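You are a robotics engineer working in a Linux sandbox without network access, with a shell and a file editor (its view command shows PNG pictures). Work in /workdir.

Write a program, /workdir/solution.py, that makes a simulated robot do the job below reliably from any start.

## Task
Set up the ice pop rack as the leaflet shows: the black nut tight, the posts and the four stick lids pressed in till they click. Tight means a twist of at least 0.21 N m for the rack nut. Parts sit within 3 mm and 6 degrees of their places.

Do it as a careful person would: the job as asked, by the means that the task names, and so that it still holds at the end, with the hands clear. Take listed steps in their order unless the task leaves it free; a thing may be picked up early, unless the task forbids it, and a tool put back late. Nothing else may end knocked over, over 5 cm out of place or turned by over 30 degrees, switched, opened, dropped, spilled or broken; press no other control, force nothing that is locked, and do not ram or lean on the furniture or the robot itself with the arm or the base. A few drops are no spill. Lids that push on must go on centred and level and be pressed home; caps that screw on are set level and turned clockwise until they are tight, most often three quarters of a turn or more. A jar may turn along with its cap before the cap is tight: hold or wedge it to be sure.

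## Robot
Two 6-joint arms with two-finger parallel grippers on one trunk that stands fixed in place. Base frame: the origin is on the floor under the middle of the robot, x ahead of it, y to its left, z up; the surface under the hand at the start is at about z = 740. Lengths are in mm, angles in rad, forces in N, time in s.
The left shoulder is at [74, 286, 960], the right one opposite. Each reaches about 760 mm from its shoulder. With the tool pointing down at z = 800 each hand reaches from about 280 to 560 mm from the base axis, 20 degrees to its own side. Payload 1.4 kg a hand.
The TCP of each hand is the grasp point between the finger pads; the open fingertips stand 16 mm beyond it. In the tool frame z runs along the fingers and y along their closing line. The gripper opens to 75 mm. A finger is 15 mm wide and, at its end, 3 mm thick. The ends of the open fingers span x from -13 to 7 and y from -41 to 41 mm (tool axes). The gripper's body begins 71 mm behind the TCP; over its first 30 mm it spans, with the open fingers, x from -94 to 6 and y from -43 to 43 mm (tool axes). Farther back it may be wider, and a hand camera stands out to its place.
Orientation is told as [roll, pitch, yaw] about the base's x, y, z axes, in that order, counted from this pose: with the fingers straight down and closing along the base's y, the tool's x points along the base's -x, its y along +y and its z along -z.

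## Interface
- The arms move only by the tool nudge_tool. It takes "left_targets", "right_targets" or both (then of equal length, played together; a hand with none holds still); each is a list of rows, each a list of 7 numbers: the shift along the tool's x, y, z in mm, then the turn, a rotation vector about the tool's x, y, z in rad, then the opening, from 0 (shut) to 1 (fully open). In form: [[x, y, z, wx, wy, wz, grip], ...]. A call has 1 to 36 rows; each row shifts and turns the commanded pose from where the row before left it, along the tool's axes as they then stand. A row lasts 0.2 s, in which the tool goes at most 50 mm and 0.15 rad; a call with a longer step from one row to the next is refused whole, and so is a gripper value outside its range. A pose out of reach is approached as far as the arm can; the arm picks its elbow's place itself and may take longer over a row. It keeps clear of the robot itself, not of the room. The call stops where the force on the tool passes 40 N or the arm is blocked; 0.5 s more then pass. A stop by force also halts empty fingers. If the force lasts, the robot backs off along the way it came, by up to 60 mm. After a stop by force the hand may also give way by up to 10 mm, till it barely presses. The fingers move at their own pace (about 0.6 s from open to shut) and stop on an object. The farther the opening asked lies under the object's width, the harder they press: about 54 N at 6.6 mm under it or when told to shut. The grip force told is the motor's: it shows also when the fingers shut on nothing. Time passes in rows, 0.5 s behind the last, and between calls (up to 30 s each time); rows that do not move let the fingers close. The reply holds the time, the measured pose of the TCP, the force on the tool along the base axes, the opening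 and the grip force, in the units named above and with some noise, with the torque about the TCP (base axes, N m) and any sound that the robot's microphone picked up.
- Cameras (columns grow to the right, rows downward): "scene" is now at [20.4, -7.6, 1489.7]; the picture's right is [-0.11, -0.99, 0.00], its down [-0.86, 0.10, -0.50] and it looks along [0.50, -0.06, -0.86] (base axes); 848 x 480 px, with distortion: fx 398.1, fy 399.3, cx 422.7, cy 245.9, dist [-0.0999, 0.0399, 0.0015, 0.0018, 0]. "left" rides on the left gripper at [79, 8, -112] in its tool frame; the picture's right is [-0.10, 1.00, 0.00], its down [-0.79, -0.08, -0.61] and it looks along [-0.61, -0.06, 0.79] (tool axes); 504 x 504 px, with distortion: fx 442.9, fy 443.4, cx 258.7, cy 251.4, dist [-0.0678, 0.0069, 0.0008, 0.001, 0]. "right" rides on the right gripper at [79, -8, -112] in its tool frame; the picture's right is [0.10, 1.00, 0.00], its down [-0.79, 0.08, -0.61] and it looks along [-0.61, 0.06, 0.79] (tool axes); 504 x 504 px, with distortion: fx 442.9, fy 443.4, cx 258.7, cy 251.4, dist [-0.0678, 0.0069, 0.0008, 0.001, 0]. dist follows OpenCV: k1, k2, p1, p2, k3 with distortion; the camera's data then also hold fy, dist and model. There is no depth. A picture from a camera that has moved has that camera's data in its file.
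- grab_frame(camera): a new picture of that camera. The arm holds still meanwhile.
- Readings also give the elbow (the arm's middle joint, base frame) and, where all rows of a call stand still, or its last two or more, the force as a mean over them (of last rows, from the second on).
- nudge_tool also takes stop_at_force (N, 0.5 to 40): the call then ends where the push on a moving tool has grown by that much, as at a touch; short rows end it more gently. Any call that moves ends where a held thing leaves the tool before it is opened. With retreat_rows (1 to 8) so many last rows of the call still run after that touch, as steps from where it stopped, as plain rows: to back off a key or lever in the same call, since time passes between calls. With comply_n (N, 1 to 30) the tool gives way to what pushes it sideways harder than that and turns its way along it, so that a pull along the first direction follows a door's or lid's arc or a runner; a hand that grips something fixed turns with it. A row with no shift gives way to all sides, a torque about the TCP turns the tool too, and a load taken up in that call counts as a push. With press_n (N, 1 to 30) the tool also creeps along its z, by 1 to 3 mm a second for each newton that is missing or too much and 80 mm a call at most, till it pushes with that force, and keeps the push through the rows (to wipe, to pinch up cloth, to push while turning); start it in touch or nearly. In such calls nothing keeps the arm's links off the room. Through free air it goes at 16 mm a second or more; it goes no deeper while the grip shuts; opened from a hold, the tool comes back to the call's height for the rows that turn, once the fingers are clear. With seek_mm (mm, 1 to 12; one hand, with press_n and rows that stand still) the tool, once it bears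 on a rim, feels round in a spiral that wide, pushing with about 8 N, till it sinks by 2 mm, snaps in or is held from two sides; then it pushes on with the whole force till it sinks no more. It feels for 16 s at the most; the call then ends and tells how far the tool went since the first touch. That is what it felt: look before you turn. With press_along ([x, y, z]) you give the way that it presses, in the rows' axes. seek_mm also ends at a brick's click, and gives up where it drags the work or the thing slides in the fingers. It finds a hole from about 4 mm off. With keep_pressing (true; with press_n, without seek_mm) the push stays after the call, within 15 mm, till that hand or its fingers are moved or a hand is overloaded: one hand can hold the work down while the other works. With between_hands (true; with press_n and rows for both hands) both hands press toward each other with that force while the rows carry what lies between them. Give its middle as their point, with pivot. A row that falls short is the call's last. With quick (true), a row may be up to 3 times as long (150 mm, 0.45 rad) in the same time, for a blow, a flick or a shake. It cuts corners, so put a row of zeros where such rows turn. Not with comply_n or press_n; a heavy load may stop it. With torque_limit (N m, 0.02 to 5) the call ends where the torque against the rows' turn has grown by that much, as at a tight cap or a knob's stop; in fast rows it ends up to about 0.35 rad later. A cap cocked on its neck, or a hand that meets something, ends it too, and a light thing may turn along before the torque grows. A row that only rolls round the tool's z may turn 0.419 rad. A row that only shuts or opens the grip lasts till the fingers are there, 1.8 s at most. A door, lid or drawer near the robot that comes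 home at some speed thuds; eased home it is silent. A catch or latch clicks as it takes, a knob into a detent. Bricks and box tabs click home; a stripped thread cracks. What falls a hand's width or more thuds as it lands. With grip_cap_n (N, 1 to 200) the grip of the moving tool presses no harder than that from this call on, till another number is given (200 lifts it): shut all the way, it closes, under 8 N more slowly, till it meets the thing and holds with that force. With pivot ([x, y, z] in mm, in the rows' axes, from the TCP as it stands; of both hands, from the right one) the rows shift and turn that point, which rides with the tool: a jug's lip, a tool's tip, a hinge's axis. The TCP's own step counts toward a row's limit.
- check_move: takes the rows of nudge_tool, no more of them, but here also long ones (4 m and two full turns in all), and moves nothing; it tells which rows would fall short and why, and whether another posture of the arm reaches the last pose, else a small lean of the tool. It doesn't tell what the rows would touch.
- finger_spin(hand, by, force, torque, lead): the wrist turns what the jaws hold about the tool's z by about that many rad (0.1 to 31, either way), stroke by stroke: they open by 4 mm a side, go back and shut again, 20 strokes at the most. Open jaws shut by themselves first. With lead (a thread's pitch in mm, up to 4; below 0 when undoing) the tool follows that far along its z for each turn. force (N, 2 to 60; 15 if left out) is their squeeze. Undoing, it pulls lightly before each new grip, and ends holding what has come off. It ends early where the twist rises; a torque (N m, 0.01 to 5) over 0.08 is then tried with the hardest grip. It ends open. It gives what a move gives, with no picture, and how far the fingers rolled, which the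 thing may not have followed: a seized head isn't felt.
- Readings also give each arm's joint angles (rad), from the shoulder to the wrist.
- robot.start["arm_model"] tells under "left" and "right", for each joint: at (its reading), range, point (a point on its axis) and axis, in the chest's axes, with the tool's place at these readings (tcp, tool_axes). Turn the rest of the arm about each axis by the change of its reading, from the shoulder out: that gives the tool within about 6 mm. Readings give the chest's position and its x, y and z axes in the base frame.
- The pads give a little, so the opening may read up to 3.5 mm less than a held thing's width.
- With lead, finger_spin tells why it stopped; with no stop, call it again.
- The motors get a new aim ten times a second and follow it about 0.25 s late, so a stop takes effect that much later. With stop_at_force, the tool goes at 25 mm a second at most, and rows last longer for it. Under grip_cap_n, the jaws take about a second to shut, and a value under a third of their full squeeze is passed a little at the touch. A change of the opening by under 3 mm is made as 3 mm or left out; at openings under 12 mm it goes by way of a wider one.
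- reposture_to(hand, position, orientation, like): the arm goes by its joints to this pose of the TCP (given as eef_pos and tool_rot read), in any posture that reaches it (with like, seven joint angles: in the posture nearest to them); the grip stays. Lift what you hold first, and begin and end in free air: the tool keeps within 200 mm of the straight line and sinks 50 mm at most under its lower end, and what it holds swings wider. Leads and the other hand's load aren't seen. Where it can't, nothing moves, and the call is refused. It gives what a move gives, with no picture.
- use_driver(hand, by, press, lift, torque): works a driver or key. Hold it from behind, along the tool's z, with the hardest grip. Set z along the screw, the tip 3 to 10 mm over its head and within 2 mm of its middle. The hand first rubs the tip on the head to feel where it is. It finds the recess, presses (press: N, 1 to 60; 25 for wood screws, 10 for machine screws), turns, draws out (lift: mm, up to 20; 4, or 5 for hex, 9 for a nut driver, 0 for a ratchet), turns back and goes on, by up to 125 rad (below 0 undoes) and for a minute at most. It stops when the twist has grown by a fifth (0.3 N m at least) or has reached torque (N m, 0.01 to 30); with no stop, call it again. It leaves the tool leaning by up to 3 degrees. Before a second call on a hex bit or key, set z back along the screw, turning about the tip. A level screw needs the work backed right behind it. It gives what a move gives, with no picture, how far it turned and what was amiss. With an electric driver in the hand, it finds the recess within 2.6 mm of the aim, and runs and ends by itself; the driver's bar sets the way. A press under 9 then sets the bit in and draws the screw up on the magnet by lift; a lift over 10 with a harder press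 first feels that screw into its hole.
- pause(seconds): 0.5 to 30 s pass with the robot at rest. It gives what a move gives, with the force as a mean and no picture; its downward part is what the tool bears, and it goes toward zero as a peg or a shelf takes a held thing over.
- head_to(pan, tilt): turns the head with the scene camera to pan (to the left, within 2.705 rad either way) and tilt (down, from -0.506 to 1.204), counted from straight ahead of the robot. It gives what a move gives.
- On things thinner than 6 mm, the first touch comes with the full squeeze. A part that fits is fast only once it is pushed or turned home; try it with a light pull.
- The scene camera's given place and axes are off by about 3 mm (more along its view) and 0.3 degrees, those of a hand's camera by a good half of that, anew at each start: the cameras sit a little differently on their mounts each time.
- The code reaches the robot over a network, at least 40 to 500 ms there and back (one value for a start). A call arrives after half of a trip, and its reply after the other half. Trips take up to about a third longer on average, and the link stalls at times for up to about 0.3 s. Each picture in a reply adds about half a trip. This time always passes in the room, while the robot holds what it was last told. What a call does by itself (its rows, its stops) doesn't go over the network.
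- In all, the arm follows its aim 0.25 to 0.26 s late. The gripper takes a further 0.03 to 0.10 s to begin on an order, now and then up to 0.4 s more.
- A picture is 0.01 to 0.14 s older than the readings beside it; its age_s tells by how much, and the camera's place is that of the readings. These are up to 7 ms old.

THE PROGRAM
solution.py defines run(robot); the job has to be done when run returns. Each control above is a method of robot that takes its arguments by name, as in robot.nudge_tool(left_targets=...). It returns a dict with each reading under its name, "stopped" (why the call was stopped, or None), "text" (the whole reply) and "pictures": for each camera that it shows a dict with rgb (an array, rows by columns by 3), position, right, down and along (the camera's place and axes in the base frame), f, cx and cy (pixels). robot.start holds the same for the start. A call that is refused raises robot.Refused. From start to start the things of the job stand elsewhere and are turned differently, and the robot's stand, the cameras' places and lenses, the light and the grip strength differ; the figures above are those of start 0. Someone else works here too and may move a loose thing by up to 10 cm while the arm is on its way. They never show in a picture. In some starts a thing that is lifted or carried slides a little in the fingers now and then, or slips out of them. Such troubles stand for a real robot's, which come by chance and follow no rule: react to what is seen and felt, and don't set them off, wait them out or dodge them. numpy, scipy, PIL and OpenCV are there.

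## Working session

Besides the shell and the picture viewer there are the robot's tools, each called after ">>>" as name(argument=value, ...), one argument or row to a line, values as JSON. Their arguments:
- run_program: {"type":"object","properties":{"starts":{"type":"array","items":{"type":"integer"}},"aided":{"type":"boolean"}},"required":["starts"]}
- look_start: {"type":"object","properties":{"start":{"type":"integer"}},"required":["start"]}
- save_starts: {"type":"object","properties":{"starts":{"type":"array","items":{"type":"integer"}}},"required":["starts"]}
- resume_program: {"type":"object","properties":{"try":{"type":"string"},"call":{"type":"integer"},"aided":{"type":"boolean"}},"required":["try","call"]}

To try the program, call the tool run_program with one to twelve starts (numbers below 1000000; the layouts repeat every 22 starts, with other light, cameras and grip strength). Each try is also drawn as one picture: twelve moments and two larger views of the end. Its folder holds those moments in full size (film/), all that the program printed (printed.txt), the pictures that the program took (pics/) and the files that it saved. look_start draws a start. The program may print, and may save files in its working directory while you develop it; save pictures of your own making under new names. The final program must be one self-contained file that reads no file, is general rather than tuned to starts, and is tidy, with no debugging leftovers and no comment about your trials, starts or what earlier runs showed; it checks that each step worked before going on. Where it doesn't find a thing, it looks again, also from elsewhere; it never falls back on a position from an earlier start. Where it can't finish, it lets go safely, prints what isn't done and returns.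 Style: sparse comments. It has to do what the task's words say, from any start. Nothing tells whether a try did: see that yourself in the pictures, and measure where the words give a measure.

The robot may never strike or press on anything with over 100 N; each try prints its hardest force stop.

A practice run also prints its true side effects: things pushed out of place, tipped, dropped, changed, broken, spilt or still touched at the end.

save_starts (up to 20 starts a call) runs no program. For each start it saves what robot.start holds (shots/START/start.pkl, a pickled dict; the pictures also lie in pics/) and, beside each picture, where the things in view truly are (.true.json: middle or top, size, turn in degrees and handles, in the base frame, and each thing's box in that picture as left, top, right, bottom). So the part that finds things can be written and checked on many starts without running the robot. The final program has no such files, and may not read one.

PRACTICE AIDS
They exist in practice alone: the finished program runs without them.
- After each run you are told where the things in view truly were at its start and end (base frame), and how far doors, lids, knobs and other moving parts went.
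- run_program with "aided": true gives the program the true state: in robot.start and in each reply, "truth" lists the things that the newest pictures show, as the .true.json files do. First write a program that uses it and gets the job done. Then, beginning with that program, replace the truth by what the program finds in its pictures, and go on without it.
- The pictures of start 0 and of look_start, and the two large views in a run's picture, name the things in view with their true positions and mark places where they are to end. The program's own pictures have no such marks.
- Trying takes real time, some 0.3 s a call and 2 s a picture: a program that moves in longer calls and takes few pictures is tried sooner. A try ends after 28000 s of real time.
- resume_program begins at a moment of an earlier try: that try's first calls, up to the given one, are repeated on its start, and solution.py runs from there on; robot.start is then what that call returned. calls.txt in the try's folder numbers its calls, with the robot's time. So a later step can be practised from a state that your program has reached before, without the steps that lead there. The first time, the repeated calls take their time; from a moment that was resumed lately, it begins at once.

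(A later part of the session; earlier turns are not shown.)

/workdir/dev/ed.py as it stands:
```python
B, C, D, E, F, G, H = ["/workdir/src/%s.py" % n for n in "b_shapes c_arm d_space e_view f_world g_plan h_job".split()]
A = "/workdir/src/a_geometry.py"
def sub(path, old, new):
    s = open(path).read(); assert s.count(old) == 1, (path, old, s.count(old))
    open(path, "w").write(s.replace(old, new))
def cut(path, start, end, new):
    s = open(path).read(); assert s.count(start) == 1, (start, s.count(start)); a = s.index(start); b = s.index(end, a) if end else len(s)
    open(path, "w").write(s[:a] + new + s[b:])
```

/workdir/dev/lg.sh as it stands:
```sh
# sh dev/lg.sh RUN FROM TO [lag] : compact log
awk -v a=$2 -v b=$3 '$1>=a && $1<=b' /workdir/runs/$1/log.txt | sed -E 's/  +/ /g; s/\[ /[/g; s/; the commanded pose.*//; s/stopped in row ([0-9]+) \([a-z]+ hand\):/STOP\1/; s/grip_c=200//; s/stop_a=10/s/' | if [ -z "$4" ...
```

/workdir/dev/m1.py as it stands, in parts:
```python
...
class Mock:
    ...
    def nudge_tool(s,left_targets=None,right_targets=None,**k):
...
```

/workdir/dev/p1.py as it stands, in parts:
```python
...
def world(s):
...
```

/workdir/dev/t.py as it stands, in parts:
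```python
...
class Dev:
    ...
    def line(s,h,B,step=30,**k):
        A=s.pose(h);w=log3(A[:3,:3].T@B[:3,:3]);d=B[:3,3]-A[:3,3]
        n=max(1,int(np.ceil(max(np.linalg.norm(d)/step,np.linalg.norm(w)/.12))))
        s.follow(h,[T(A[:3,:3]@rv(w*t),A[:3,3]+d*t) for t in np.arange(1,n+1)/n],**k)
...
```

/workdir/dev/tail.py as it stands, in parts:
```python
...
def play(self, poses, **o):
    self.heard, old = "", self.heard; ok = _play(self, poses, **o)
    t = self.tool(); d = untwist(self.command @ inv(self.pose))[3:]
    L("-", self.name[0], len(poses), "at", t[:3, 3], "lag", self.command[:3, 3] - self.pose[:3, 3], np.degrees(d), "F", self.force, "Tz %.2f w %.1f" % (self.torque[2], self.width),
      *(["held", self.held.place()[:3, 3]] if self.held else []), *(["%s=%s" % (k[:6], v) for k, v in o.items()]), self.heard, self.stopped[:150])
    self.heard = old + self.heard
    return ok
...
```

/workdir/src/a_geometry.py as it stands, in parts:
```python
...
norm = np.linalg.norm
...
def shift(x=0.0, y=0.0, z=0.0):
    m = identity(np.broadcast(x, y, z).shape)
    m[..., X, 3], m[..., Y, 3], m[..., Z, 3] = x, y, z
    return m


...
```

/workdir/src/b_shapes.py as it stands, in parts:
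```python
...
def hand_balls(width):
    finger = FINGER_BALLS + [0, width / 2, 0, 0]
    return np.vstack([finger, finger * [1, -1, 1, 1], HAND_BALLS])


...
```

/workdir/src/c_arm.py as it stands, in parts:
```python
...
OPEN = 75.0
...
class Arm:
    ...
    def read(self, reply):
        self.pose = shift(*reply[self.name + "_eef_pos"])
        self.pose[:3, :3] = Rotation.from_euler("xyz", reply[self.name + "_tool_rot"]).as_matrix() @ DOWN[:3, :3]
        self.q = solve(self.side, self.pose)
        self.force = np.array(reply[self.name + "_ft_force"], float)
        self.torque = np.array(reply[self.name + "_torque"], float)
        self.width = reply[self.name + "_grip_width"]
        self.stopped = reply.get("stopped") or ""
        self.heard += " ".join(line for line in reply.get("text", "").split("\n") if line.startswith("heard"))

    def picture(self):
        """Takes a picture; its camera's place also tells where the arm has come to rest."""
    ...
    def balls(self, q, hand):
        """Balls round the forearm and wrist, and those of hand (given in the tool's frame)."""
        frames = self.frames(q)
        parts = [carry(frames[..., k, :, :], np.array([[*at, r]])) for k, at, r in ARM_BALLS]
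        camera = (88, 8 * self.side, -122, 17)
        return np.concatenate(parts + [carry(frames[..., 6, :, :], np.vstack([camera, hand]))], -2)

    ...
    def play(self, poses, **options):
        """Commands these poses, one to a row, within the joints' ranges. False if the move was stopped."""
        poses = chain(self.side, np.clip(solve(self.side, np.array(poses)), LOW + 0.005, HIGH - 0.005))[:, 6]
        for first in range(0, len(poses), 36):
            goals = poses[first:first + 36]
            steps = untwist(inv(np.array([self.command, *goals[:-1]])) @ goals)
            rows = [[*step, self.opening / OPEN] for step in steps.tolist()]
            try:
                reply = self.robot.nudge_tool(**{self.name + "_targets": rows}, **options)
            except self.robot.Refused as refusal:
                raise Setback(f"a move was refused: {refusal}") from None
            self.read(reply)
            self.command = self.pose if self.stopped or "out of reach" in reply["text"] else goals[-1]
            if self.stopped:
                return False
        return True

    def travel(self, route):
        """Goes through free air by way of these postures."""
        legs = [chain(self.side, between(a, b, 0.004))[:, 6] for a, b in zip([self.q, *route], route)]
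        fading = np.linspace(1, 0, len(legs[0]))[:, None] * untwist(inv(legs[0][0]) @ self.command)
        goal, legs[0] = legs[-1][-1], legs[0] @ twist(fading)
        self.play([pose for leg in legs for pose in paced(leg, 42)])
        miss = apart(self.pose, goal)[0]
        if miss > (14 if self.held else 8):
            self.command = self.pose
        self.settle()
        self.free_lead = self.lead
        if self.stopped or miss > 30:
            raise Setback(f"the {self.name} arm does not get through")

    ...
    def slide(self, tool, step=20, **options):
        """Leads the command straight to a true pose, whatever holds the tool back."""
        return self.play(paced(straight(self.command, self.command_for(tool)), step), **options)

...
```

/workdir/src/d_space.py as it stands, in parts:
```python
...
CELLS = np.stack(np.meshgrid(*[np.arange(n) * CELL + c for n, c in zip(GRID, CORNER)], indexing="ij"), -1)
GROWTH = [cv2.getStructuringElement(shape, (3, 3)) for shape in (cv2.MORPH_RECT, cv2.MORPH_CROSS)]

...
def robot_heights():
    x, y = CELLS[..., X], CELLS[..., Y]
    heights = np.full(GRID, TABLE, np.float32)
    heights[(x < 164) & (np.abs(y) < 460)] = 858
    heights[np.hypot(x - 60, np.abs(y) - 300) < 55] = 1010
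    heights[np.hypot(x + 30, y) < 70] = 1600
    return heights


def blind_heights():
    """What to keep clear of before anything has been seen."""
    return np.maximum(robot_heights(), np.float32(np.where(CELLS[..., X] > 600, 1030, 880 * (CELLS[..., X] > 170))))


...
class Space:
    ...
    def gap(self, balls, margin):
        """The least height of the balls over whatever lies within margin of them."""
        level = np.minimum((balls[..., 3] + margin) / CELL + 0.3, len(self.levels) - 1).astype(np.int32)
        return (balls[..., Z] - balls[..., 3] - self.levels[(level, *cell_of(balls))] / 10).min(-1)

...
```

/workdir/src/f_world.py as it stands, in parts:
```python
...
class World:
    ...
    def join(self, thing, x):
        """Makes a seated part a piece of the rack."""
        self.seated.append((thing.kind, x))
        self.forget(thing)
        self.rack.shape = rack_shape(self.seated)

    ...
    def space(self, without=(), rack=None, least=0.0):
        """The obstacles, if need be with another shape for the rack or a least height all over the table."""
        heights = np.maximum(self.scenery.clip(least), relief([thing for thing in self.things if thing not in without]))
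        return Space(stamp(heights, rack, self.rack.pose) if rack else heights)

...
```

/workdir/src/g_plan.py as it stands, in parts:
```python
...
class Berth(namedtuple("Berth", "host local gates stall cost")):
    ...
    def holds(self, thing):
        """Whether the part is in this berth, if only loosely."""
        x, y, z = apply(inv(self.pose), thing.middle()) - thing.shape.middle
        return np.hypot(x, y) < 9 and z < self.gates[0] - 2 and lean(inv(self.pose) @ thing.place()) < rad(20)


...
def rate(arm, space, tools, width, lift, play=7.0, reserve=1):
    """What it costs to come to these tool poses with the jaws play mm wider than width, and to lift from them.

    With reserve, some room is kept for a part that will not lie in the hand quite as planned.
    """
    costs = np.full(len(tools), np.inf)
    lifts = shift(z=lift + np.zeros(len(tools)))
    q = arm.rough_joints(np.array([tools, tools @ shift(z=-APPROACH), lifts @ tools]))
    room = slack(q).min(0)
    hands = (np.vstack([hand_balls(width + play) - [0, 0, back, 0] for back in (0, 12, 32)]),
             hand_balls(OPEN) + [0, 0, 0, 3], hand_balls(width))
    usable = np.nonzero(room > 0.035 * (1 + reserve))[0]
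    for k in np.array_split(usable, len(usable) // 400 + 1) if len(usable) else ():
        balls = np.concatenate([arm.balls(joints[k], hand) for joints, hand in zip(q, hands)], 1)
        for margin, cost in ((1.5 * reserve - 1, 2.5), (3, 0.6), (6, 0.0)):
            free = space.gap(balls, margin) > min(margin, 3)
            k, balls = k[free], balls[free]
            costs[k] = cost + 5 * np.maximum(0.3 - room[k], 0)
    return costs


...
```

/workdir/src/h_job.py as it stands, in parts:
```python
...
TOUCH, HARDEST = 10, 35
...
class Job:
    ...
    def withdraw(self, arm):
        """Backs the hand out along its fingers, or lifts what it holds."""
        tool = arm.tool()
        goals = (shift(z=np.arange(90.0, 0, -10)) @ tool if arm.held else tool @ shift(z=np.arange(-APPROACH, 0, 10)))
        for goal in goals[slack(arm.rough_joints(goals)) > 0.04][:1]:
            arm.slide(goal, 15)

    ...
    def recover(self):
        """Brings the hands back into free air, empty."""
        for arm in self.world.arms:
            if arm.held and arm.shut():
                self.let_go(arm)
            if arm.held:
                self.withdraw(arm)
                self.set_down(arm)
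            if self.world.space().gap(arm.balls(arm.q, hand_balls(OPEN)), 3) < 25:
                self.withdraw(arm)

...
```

```bash
cd /workdir/dev; cat > /tmp/e1.py <<'EOF'
from ed import *
sub(C, '''        self.stopped = reply.get("stopped") or ""
        self.heard += " ".join(line for line in reply.get("text", "").split("\\n") if line.startswith("heard"))
''', '''        text = reply.get("text", "")
        self.stopped = bool(reply.get("stopped")) or "out of reach" in text
        self.cornered = "would meet the robot's body" in text
        self.heard += " ".join(line for line in text.split("\\n") if line.startswith("heard"))
''')
sub(C, '''                reply = self.robot.nudge_tool(**{self.name + "_targets": rows}, **options)
''', '''                self.read(self.robot.nudge_tool(**{self.name + "_targets": rows}, **options))
''')
sub(C, '''            self.read(reply)
            self.command = self.pose if self.stopped or "out of reach" in reply["text"] else goals[-1]
''', '''            self.command = self.pose if self.stopped else goals[-1]
''')
sub(C, '''f"the {self.name} arm does not get through"''', '''f"the {self.name} arm was stopped on its way"''')
sub(D, '''GROWTH = [''', '''PLATFORM = np.array([164.0, 460.0, 858.0])
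GROWTH = [''')
sub(D, '''    heights[(x < 164) & (np.abs(y) < 460)] = 858
''', '''    heights[(x < PLATFORM[X]) & (np.abs(y) < PLATFORM[Y])] = PLATFORM[Z]
''')
sub(D, '''def blind_heights():''', '''def off_platform(balls):
    """How far balls keep from the platform that the arms stand on."""
    return (norm(np.maximum(np.abs(balls[..., :3]) - PLATFORM, 0), axis=-1) - balls[..., 3]).min(-1)


def blind_heights():''')
sub(G, '''            costs[k] = cost + 5 * np.maximum(0.3 - room[k], 0)
    return costs
''', '''            costs[k] = cost + 5 * np.maximum(0.3 - room[k], 0) + 0.25 * np.maximum(14 - off_platform(balls), 0)
    return costs
''')
sub(H, '''        """Backs the hand out along its fingers, or lifts what it holds."""
        tool = arm.tool()
''', '''        """Backs the hand out along its fingers, lifts what it holds, or takes it off the robot's own body."""
        tool = arm.tool()
        if arm.cornered:
            arm.slide(shift(x=15) @ tool, 5, stop_at_force=TOUCH)
            return
''')
sub(H, '''            if self.world.space().gap(arm.balls(arm.q, hand_balls(OPEN)), 3) < 25:''', '''            if arm.cornered or self.world.space().gap(arm.balls(arm.q, hand_balls(OPEN)), 3) < 25:''')
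EOF
PYTHONPATH=. python /tmp/e1.py; grep -n "stopped" ../src/*.py; sed -i 's/self.heard, self.stopped\[:150\])/self.heard, (_S["reply"].get("stopped") or "")[:150], *[l[:150] for l in _S["reply"]["text"].split("\\n") if "out of reach" in l])/' tail.py; grep -n "out of reach" tail.py | cut -c1-300; cat m1.py
```

```text
../src/c_arm.py:63:        self.stopped = bool(reply.get("stopped")) or "out of reach" in text
../src/c_arm.py:157:        """Commands these poses, one to a row, within the joints' ranges. False if the move was stopped."""
../src/c_arm.py:167:            self.command = self.pose if self.stopped else goals[-1]
../src/c_arm.py:168:            if self.stopped:
../src/c_arm.py:183:        if self.stopped or miss > 30:
../src/c_arm.py:184:            raise Setback(f"the {self.name} arm was stopped on its way")
41:      *(["held", self.held.place()[:3, 3]] if self.held else []), *(["%s=%s" % (k[:6], v) for k, v in o.items()]), self.heard, (_S["reply"].get("stopped") or "")[:150], *[l[:150] for l in _S["reply"]["text"].split("\n") if "out of reach" in l])
# kinematic mock: exercises the job logic without vision
from p1 import *
import types,pickle
class Mock:
    class Refused(Exception): pass
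    def __init__(s,st):
        s.start=st; s.r={k:v for k,v in st.items() if k!='pictures'}; s.t=0; s.calls=0; s.turned=0; s.gap=(1e9,); s.press=0; s.carry=[]
        s.pose={n:Arm(s,n).pose for n in('left','right')}
    def nudge_tool(s,left_targets=None,right_targets=None,**k):
        n='left' if left_targets else 'right'; rows=np.array(left_targets or right_targets); a=s.job.world.arms[n=='right']; r=s.r
        assert len(rows)<=36 and norm(rows[:,:3],axis=1).max()<=50 and norm(rows[:,3:6],axis=1).max()<=.15,rows
        for row in rows:
            s.pose[n]=s.pose[n]@twist(row[:6]); q=solve(a.side,s.pose[n])
            if a.held:
                p=apply(a.tool(q)@a.held.pose,a.held.shape.middle); s.carry.append((a.held.kind,*(p-s.job.world.rack.middle())[:2],p[2]-740,norm(row[:3])))
            if slack(q)<-.03: print('LIMIT',n,q,[f.name for f in traceback.extract_stack()[-6:-2]])
        P=s.pose[n]; r[n+'_eef_pos']=P[:3,3]; r[n+'_tool_rot']=Rotation.from_matrix(P[:3,:3]@DOWN[:3,:3]).as_euler('xyz')
        r[n+'_grip_width']=rows[-1,6]*75 or s.width-1.2; r['stopped']=None; r['text']=''; r[n+'_ft_force']=[0,0,0]
        if 'press' in [f.name for f in traceback.extract_stack()]: r['text']='heard: snap'
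        tight='tighten' in [f.name for f in traceback.extract_stack()]
        if 'torque_limit' in k or tight:
            s.turned+=norm(rows[:,3:6],axis=1).sum()
            if s.turned>37.5 and not tight: r['stopped']='torque'
        r[n+'_torque']=[0,0,max(s.turned-37.5,0)*.5*tight]
        if 'screw' in [f.name for f in traceback.extract_stack()] and not rows[-1,6]: r[n+'_grip_width']=28.6
        s.t+=.2*len(rows)+.8; s.calls+=1
        return r
import traceback
def look(self,arm):
    self.robot.t+=.4; self.robot.looks+=1; return types.SimpleNamespace(used={t:.9 for t in self.things})
World.look=look; World.turn_round=lambda *a: None; Arm.wiggle=lambda self: 0
_pick=Job.pick; _put=Job.put; _drive=Job.drive;_rec=Job.install
def pick(self,plan):
    self.world.robot.width=plan.width; OUT.append('%s %s%s%.0f'%(plan.thing.kind.replace('round ','r').replace('flat ','f'),plan.arm.name[0].upper(),'~'*int(plan.skew>0),np.degrees(np.arccos(-plan.grasp[2,2])))); _pick(self,plan)
def install(self,kind):
    try: _rec(self,kind)
    except Setback as e: OUT.append('!!'+str(e)); raise
Job.pick=pick; Job.install=install
if __name__=='__main__':
  for s in map(int,sys.argv[1:]):
    w=world(s); w.seated=[]; m=Mock(w.robot.start); m.looks=0; job=m.job=Job(m); w.robot=m; job.world=w; OUT=[]; t0=time.time()
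    for a in w.arms: a.robot=m
    job.survey=lambda:None
    try: job.work(); job.park()
    except Exception as e: OUT.append('FAIL '+repr(e))
    print(s,'rss',__import__('resource').getrusage(0).ru_maxrss//1024,'cpu %.0f sim %.0f calls %d looks %d'%(time.time()-t0,m.t,m.calls,m.looks),', '.join(OUT),flush=True); pickle.dump(m.carry,open('/tmp/carry%d.pkl'%s,'wb'))
```

```bash
cd /workdir; grep -a "lag \[0. 0. 0.\] \[0. 0. 0.\]" runs/023_*/log.txt | grep -a -v "stopped in\|stopped" | cut -c1-200; echo; grep -a -h "stopped" runs/023_*/log.txt | sed 's/.*stopped/stopped/' | sed 's/[0-9.]\+/N/g' | cut -c1-110 | sort | uniq -c | sort -rn; W=200 sh dev/lg.sh 023_start78 96 122;  W=200 sh dev/lg.sh 023_start78 574 584 lag
```

```text
runs/023_start76/log.txt:364 698.2      - r 29 at [298.4  88.5 864.9] lag [0. 0. 0.] [0. 0. 0.] F [ 0.2  0.2 -1.3] Tz -0.02 w 74.7  
runs/023_start76/log.txt:365 699.1  - r 6 at [298.4  88.5 864.9] lag [0. 0. 0.] [0. 0. 0.] F [-0.6 -0.1 -0.8] Tz 0.00 w 74.7  
runs/023_start76/log.txt:368 701.9  - r 6 at [298.4  88.5 864.9] lag [0. 0. 0.] [0. 0. 0.] F [ 0.6  0.4 -0.2] Tz 0.00 w 74.7  
runs/023_start76/log.txt:369 703.8  - r 6 at [298.4  88.5 864.9] lag [0. 0. 0.] [0. 0. 0.] F [-0.2  0.6 -1.2] Tz -0.01 w 74.7  
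runs/023_start76/log.txt:370 705.0  - r 6 at [298.4  88.4 864.9] lag [0. 0. 0.] [0. 0. 0.] F [ 0.2  1.  -1. ] Tz 0.01 w 74.7  

     10 stopped in row N (right hand): the force on the tool changed by as much as was asked; the commanded pose now l
      9 stopped in row N (right hand): the held thing left the tool; the commanded pose is now the measured one
      7 stopped in row N (left hand): the force on the tool changed by as much as was asked; the commanded pose now li
      5 stopped in row N (right hand): the torque grew by the amount asked; the commanded pose is now the measured one
      4 stopped in row N (left hand): the torque grew by the amount asked; the commanded pose is now the measured one
      2 stopped in row N (left hand): the held thing left the tool; the commanded pose is now the measured one
 96 193.9 look 0.2s plate 0.75 d1.3;
 97 195.5 - r 1 at [524.7 -277.7 825.9] F [-0.8 -0.1 0.1] Tz 0.02 w 37.0  
 98 197.5 - r 6 at [533.9 -281.2 785.2] F [-0.9 0.7 1. ] Tz -0.02 w 37.0 
 99 198.4 - r 1 at [535.2 -280.3 784.8] F [-1.3 0.5 0.8] Tz 0.02 w 37.0 
100 200.3 - r 6 at [540.9 -280.8 770. ] F [-1.2 -0.5 0.1] Tz -0.02 w 37.0 s 
101 201.3 - r 1 at [540.6 -280.7 770.1] F [-0.4 -0.3 2.9] Tz 0.02 w 20.2  
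102 202.8 - r 4 at [539.9 -280.8 794. ] F [-1. 0. -2.1] Tz 0.00 w 20.2 held [544.3 -201. 777.4] 
103 202.8 look 1.1s plate 0.79 d2.6;
103 202.8 J.put plate[546.7 -200.2 780.2] l0 right w23 pitch17 skew0 cost0.1 base[423.4 -148.6 828. ] l0 True
104 205.4 - r 9 at [540.2 -280.7 865.2] F [2.1 0. 0. ] Tz -0.04 w 0.0 held [548.4 -199.6 850.3] STOP4 the held thing left the tool
104 205.4 !! SETBACK the right arm does not get through
104 205.4 J.let_go right
104 205.4 W.lose plate[548.1 -199.6 852.7] l6
105 206.5 - r 1 at [540.1 -280.7 864.7] F [-0.1 0. 0. ] Tz -0.01 w 14.1  
105 206.5 J.install plate
105 206.5 J.scan (36, 3) 2
106 209.1 - r 9 at [403. -216. 1014.7] F [0.7 0. 0.4] Tz 0.01 w 75.0 
107 209.1 look 0.2s base 0.77 d0.9; flat mold 0.72 d3.5;
108 216.3 - r 30 at [342.1 -113.3 1069.3] F [-1. -0.9 -0.5] Tz -0.01 w 75.0 
109 216.3 look 0.2s base 0.76 d1.9; flat mold 0.81 d2.7; round lid 0.82 d1.5;
109 216.3 identified plate[549.4 -204.9 757.1] l3 [5.3 -0.5 99.9]
109 216.3 J.pick plate[549.4 -204.9 757.1] l3 right w23 pitch50 skew0 cost1.1
110 226.9 - r 24 at [500.5 -123. 805.4] F [-0.4 0.5 -0.1] Tz 0.01 w 75.0 
111 226.9 look 0.3s plate 0.74 d1.6;
112 228.5 - r 1 at [501.6 -122.8 804.7] F [-0.6 0.4 0.2] Tz 0.02 w 37.0  
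113 229.7 - r 3 at [501.5 -122.3 803.7] F [-0.8 -0.1 0. ] Tz -0.03 w 37.0 
114 231.6 - r 6 at [529.7 -123.2 778.7] F [-0.1 0.2 -0.1] Tz -0.02 w 37.0 
115 232.5 - r 1 at [531. -123.1 777. ] F [-1.2 0.2 1.4] Tz -0.02 w 37.0 
116 234.4 - r 6 at [546.7 -124.9 764.6] F [-2.8 -0.5 0.4] Tz 0.02 w 37.0 s 
117 235.6 - r 1 at [547.1 -125.2 764.3] F [-1.8 1.5 2.5] Tz -0.12 w 22.7  
118 237.1 - r 4 at [545. -124.5 784.8] F [0. 0.1 -2.6] Tz -0.01 w 20.0 held [547. -204.7 774.3] 
119 237.1 tracked [1.5 -0.5 1.8] [-3.6 -0.9 4.4]
119 237.1 look 1.0s plate 0.76 d10.2;
119 237.1 J.put plate[547.4 -205. 766.5] l6 right w23 pitch50 skew0 cost1.1 base[422.6 -148.1 828. ] l0 True
120 239.8 - r 13 at [511. -88. 913.5] F [1.9 0.2 -0.5] Tz -0.03 w 0.0 held [526.5 -168. 899.9] STOP4 the held thing left the tool
120 239.8 !! SETBACK the right arm does not get through
120 239.8 J.let_go right
120 239.8 W.lose plate[526.2 -168. 902.4] l6
121 240.9 - r 1 at [511.2 -88.5 913.5] F [0.4 1.3 -0.3] Tz 0.01 w 14.1  
121 240.9 J.install plate
121 240.9 J.scan (40, 3) 2
122 244.3 - r 13 at [460.4 -209.9 905.4] F [-1.4 0.3 -0.7] Tz -0.02 w 75.0 
574 1104.5 - l 1 at [561.3 -2.1 769.7] lag [0.7 0.3 0.2] [0.2 0. 0. ] F [1.1 -1. 0.1] Tz -0.02 w 17.8 held [561.4 -26.5 757.1]  
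575 1106.4 - l 6 at [559.6 38.2 811.9] lag [0.3 0.7 1.9] [0.3 -0. -0.2] F [1.5 -0.7 -0.9] Tz 0.04 w 17.8 
575 1106.4 J.pick flat lid[563.2 -27. 758.4] l107 right w18 pitch80 skew0 cost6.2
576 1112.0 - l 22 at [211.4 477. 979.4] lag [-1.5 -0.8 -0.5] [0.1 0.1 0.4] F [1.5 1.2 0.7] Tz -0.01 w 75.0 
577 1116.2 - r 17 at [569. -80.8 819.4] lag [-5.7 -1.4 -5. ] [0.5 -0.1 0.1] F [0.5 -0.1 0.6] Tz 0.01 w 75.0 
578 1116.2 look 0.3s flat lid 0.93 d3.7;
579 1117.8 - r 1 at [567.9 -81. 816. ] lag [-4.4 -1.1 -1.6] [0.6 -0.6 0.1] F [-0.9 0.8 1.2] Tz -0.01 w 31.9  
580 1119.1 - r 3 at [561. -82.8 811.9] lag [-3.7 -0.4 1.8] [0.3 -0.8 0.1] F [-1. 0. -1.] Tz 0.04 w 31.9 
581 1120.4 - r 3 at [557.8 -83.2 806.1] lag [-4.2 -1.3 0.8] [0.5 -0.4 0.1] F [0.1 0. 1.7] Tz -0.02 w 31.9 
581 1120.4 !! SETBACK the right arm is held back
581 1120.4 J.survey
581 1120.4 J.scan (462, 3) 12
582 1124.6 - r 17 at [211.6 -492.2 987.6] lag [-5.1 -2.8 -3.7] [0.4 -0.4 0.5] F [0. -0.9 0.3] Tz 0.00 w 74.8 
583 1129.3 - l 20 at [330.1 454.9 1074.7] lag [-0.6 -1.3 0.9] [0.3 -0. -0.4] F [0. 1.4 0.2] Tz -0.02 w 75.0 
584 1129.3 look 0.2s mold board 0.74 d0.9; flat lid 0.79 d4.1;
```

```bash
cd /workdir; (cd dev; sh par.sh m1.py > /tmp/mock.txt 2>&1 &) ; sed -n 1,95p src/a_geometry.py; sed -n 1,226p src/b_shapes.py
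```

```text
"""Sets up the ice pop rack: posts, plate, nut, molds and lids, in the leaflet's order.

The hand cameras find the parts by fitting their shapes to edges; the same fits calibrate the arms.
Lengths are in mm, angles in rad, poses are 4 x 4 matrices.
"""

import heapq
from collections import namedtuple
from functools import cache, cached_property

import cv2
import numpy as np
from scipy.linalg import block_diag
from scipy.spatial.transform import Rotation

TABLE = 740.0
DOWN = np.diag([-1.0, 1.0, -1.0, 1.0])
X, Y, Z = range(3)
rad = np.radians
norm = np.linalg.norm


class Setback(Exception):
    """A step did not work and has to be planned again."""


# ---------------------------------------------------------------- poses


def identity(shape):
    return np.broadcast_to(np.eye(4), shape + (4, 4)).copy()


def spin(axis, angle):
    m = identity(np.shape(angle))
    i, j = (axis + 1) % 3, (axis + 2) % 3
    m[..., i, i] = m[..., j, j] = np.cos(angle)
    m[..., j, i] = np.sin(angle)
    m[..., i, j] = -m[..., j, i]
    return m


def shift(x=0.0, y=0.0, z=0.0):
    m = identity(np.broadcast(x, y, z).shape)
    m[..., X, 3], m[..., Y, 3], m[..., Z, 3] = x, y, z
    return m


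def inv(m):
    out = identity(m.shape[:-2])
    out[..., :3, :3] = np.swapaxes(m[..., :3, :3], -1, -2)
    out[..., :3, 3:] = -out[..., :3, :3] @ m[..., :3, 3:]
    return out


def apply(m, points):
    if np.ndim(points) == 1:
        return m[..., :3, :3] @ points + m[..., :3, 3]
    return points @ np.swapaxes(m[..., :3, :3], -1, -2) + m[..., None, :3, 3]


def twist(v):
    """The pose with shift v[:3] and rotation vector v[3:]."""
    v = np.array(v, float)
    m = identity(v.shape[:-1])
    m[..., :3, :3] = Rotation.from_rotvec(v[..., 3:]).as_matrix()
    m[..., :3, 3] = v[..., :3]
    return m


def untwist(m):
    return np.concatenate([m[..., :3, 3], Rotation.from_matrix(m[..., :3, :3]).as_rotvec()], -1)


def apart(a, b):
    """Distance and angle between two poses."""
    v = untwist(inv(a) @ b)
    return norm(v[..., :3], axis=-1), norm(v[..., 3:], axis=-1)


def about(point, m):
    return shift(*point) @ m @ shift(*-np.asarray(point))


def unit(v):
    return v / (norm(v, axis=-1, keepdims=True) + 1e-9)


def align(a, b):
    """The least turn that takes the direction a to b."""
    axis = np.cross(a, b)
    return twist([0, 0, 0, *unit(axis) * np.arctan2(norm(axis), np.dot(a, b))])


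def lean(m):
# ---------------------------------------------------------------- shapes

RING = 24

# A prism or cone along z; a section is a radius or (half length, half width, corner radius).
Block = namedtuple("Block", "z0 z1 section top x y hole", defaults=(None, 0.0, 0.0, False))


def half_sizes(section):
    return np.array((section,) * 3 if np.isscalar(section) else section, float)


def ring(section):
    a, b, r = half_sizes(section)
    n = RING // 4
    if a == b == r:
        t, a, b, r = (np.arange(n) + 0.5) / n * np.pi / 2, *[r * 1.005] * 3
    else:
        t = np.linspace(0, np.pi / 2, n)
    quarter = np.c_[a - r + r * np.cos(t), b - r + r * np.sin(t)]
    return np.vstack([quarter, quarter[::-1] * [-1, 1], -quarter, quarter[::-1] * [1, -1]])


def moved(blocks, x, z):
    return [b._replace(z0=b.z0 + z, z1=b.z1 + z, x=b.x + x) for b in blocks]


def hole(z0, z1, section, x=0.0, y=0.0):
    return Block(z0, z1, section, None, x, y, True)


def tube(z0, z1, outer, inner, x=0.0, y=0.0):
    return [Block(z0, z1, outer, None, x, y), hole(z0, z1, inner, x, y)]


Outline = namedtuple("Outline", "points tangents middles weights holes")


class Shape:
    def __init__(self, blocks, squeeze=np.eye(3)):
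        self.blocks, self.roughness = blocks, 0.3
        self.holes = np.array([b.hole for b in blocks])
        self.cavities = np.array([b.hole and b.top is not None for b in blocks])
        self.rings = np.array([
            [np.c_[ring(section) + (b.x, b.y), np.full(RING, z)]
             for z, section in ((b.z0, b.section), (b.z1, b.top or b.section))]
            for b in blocks
        ]) @ squeeze
        low, high = self.rings[:, 0], self.rings[:, 1]
        sides = unit(np.cross(np.roll(low + high, -1, 1) - low - high, high - low))
        caps = np.broadcast_to([[0, 0, -1.0], [0, 0, 1.0]], (len(blocks), 2, 3))
        self.normals = np.concatenate([sides, caps], 1)
        self.offsets = np.c_[(sides * low).sum(-1), -low[:, 0, Z], high[:, 0, Z]]
        self.middles = self.rings.mean((1, 2))
        self.radii = norm(self.rings - self.middles[:, None, None], axis=-1).max((1, 2))
        self.hulls = self.rings[~self.holes].reshape(-1, 2 * RING, 3)
        self.corners = self.hulls.reshape(-1, 3)
        self.middle = (self.corners.min(0) + self.corners.max(0)) / 2
        self.radius = norm(self.corners - self.middle, axis=1).max()

    def hides(self, points, eye):
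        """Which points the shape hides from the eye."""
        for normals, offsets in zip(self.normals[self.cavities], self.offsets[self.cavities]):
            mouth = points + (eye - points) * (offsets[-1] - points[:, Z:]) / (eye[Z] - points[:, Z:])
            inside = (np.array([points, mouth]) @ normals.T < offsets + 0.2).all((0, 2))
            points = np.where(inside[:, None], mouth, points)
        rays = eye - points
        to_middle = self.middles - points[:, None]
        along = np.maximum(np.einsum("nsk,nk->ns", to_middle, unit(rays)), 0)
        n, s = np.nonzero(((to_middle**2).sum(-1) - along**2 < self.radii**2) & ~self.holes)
        height = np.einsum("mfk,mk->mf", self.normals[s], points[n]) - self.offsets[s] + 0.1
        slope = np.einsum("mfk,mk->mf", self.normals[s], rays[n])
        t = -height / np.where(np.abs(slope) < 1e-9, 1e-9, slope)
        enters = np.where(slope < 0, t, 0).max(1, initial=0)
        hidden = np.zeros(len(points), bool)
        hidden[n[enters < np.where(slope < 0, 1, t).min(1, initial=1)]] = True
        return hidden

    def clearance(self, balls):
        """Roughly how far the balls stay from each solid block."""
        solid = ~self.holes
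        heights = np.einsum("sfk,...nk->...nsf", self.normals[solid], balls[..., :3]) - self.offsets[solid]
        return (heights.max(-1) - balls[..., 3:]).min(-2)

    def outline(self, eye, step):
        """Points on the edges that face the eye, step rad apart; creases weigh less than contours."""
        front = self.normals @ eye > self.offsets
        sides, caps, solid = front[:, None, :RING], front[:, RING:, None], ~self.holes[:, None, None]
        rims = np.where(solid, np.where(sides & caps, 0.4, sides | caps), 1.0 * caps)
        rims[self.cavities, 0] = 2 * rims[self.cavities, 1]
        uprights = (sides != np.roll(sides, 1, -1)) & solid
        weights = np.concatenate([rims, uprights], 1)
        starts = np.concatenate([self.rings, self.rings[:, :1]], 1)[weights > 0]
        ends = np.concatenate([np.roll(self.rings, -1, 2), self.rings[:, 1:]], 1)[weights > 0]
        lengths = norm(unit(starts - eye) - unit(ends - eye), axis=1)
        total = np.cumsum(lengths)
        marks = np.arange(step / 2, total[-1], step)
        e = np.searchsorted(total, marks)
        points = ends[e] + (starts - ends)[e] * ((total[e] - marks) / lengths[e])[:, None]
        block = np.nonzero(weights)[0][e]
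        middles = self.middles[block]
        middles = np.where(self.holes[block, None], points + (points - middles) * [1, 1, 0], middles)
        return Outline(points, unit(ends - starts)[e], middles, weights[weights > 0][e], self.holes[block])

    @cached_property
    def slices(self):
        """The blocks cut into short pieces."""
        pieces = []
        for low, high in self.rings[~self.holes]:
            cuts = np.linspace(low, high, int((high[0, Z] - low[0, Z]) / 9) + 2)
            pieces += [np.vstack(pair) for pair in zip(cuts, cuts[1:])]
        return np.array(pieces)

    @cached_property
    def balls(self):
        """Small balls (x, y, z, radius) on the skin."""
        points = []
        for piece in self.slices.reshape(-1, RING, 3):
            for a, b in zip(piece, np.roll(piece, -1, 0)):
                points += list(np.linspace(a, b, int(norm(b - a) / 8) + 1, endpoint=False))
        points = np.array(points)
        points = points[np.unique(np.round(points / 10), axis=0, return_index=True)[1]]
        return np.c_[points, np.full(len(points), 1.0)]


BOTH = (-1, 1)
POST_X, ROUND_X, FLAT_X = 142.0, 54.0, 103.0
BOARD, REST = 7.7, 14.0
HOLDERS = ((0.0, -80.0), (-50.0, -80.0))
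TUBES = [(36.0 * s, 48.0 * t) for s in BOTH for t in BOTH]

SHAPES = {kind: Shape(blocks) for kind, blocks in {
    "base": [Block(0, BOARD, (165, 55, 14.4)), Block(BOARD, 88, 7.7), Block(88, 106, 3.9)]
    + [b for s in BOTH for b in tube(BOARD, 21, 12, 6.4, s * POST_X)],
    "plate": tube(0, 5, (156, 28, 8.7), 4.5) + [
        hole(0, 5, section, s * x) for s in BOTH
        for x, section in ((POST_X, 4.9), (ROUND_X, 16.5), (FLAT_X, (11.5, 20.3, 0.3)))],
    "plate rest": [Block(0, 5, (100, 6, 0.3))] + [Block(0, REST, (5, 28, 0.3), x=80 * s) for s in BOTH],
    "mold board": [Block(0, BOARD, (80, 125, 12.4))]
    + [b for s in BOTH for b in tube(BOARD, 29.6, 19, 15.8, 39 * s, 79.2)]
    + [b for s in BOTH for b in tube(BOARD, 29.6, (14, 23, 0.3), (10, 19, 0.3), 38 * s)]
    + [b for at in HOLDERS for b in tube(BOARD, 19.5, 9.5, 6.5, *at)],
    "lid board": [Block(0, BOARD, (75, 95, 12))] + [b for at in TUBES for b in tube(BOARD, 66, 10.9, 6.3, *at)],
    "post": [Block(0, 11, 5.9), Block(11, 78, 8.8), Block(78, 86.6, 4.4), Block(86.6, 88, 4.4, 3.1)],
    "nut": tube(0, 5, 9, 4.2) + tube(5, 22, 14.4, 4.2),
    "round mold": [Block(0, 76, 12.5, 16.5), Block(76, 88, 20), Block(2.5, 88, 10, 14, hole=True)],
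    "flat mold": [Block(0, 76, (8, 16.9, 3.5), (11.4, 19.8, 3.5)), Block(76, 88, (15, 23.7, 5.7)),
                  Block(2.5, 88, (5.6, 14.5, 2), (8.8, 17.6, 2.5), hole=True)],
    "round lid": [Block(-49.7, 1.2, 3.1), Block(1.2, 7.1, 13), Block(7.1, 10.9, 20.9), Block(10.9, 50, 7)],
    "flat lid": [Block(-49.6, 1.2, (1.5, 5, 0.6)), Block(1.2, 7.1, (7.7, 16.9, 0.6)),
                 Block(7.1, 11, (15.9, 24.8, 6.9)), Block(11, 49.8, (3.9, 8.9, 2.5))],
}.items()}
SHAPES["nut"].roughness = 0.6  # its lobes are left out

TINTS = {"nut": "black", "round mold": "pink", "flat mold": "teal", "round lid": "yellow", "flat lid": "orange",
         "post": "grey"}

# Places on the base, in the leaflet's order: x and z when seated, how far above that the part is let go, the
# heights above that at which it has to find an opening, and the height under which it counts as in.
Seat = namedtuple("Seat", "xs z drop gates stall")
SEATS = {
    "post": Seat((-POST_X, POST_X), 10, 2.5, (8.5,), 4),
    "plate": Seat((0.0,), 88, 0, (18, 9.5), 3.5),
    "nut": Seat((0.0,), 93, 7, (6,), 4.5),
    "round mold": Seat((-ROUND_X, ROUND_X), 17, 8, (68,), 20),
    "flat mold": Seat((-FLAT_X, FLAT_X), 17, 8, (68,), 20),
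    "round lid": Seat((-ROUND_X, ROUND_X), 97.9, 2, (55, 4), 1.5),
    "flat lid": Seat((-FLAT_X, FLAT_X), 97.9, 2, (55, 4), 1.5),
}
CLICKING = ("post", "round lid", "flat lid")


def rack_shape(seated):
    parts = [b for kind, x in seated for b in moved(SHAPES[kind].blocks, x, SEATS[kind].z)]
    return Shape(SHAPES["base"].blocks + parts)


@cache
def held_shape(kind, width):
    """A flat lid gives while it is held by the edges of its handle."""
    if kind == "flat lid" and 12 < width < 17:
        return Shape(SHAPES[kind].blocks, np.diag([1, width / 17, 1]))
    return SHAPES[kind]


def is_round(kind):
    return np.isscalar(SHAPES[kind].blocks[0].section)


def on_plane(kind, pose):
    return shift(z=-apply(pose, SHAPES[kind].corners)[:, Z].min()) @ pose


@cache
def rests(kind):
    """The poses in which a part can rest on the plane z = 0."""
    poses = []
    for face in spin(Z, np.array([0.0] if is_round(kind) else [0, np.pi / 2])):
        corners = apply(face, SHAPES[kind].corners)
        profile = cv2.convexHull(np.float32(corners[:, [X, Z]]))[:, 0]
        for a, b in zip(profile, np.roll(profile, -1, 0)):
            if norm(b - a) > 15 and a[0] + b[0] > -0.1:
                poses.append(on_plane(kind, spin(Y, np.arctan2(*(b - a)[::-1])) @ face))
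    return poses


def headings(kind, rest, count):
    """The turns about the vertical that make a resting part look different."""
    turns = np.arange(count) * 2 * np.pi / count
    return turns if abs(rest[Z, Z]) < 0.99 else turns[:1 if is_round(kind) else count // 2]


@cache
def attitudes(kind, tumbled):
    """Poses of a part on the plane z = 0 in all headings: at rest, or also tumbled against something."""
    poses = list(rests(kind))
    if tumbled:
        leans, rolls = lattice(rad(np.arange(20, 170, 20)), np.arange(1 if is_round(kind) else 4) * np.pi / 4)
        poses += [on_plane(kind, pose) for pose in spin(Y, leans) @ spin(Z, rolls)]
    return np.array([spin(Z, turn) @ pose for pose in poses for turn in headings(kind, pose, 24)])


# A finger from its tip back: z, x of its back edge, thickness. Its front edge is at x = 8.
FINGER = np.array([(16, -7, 3), (10, -13, 4.5), (0, -22, 7), (-20, -40, 12.5), (-38, -65, 18), (-50, -100, 22),
                   (-62, -100, 26)], float)
PAD, CAMERA = np.array([0.0, 0.0, 10.0]), np.array([79.0, 0.0, -112.0])
```

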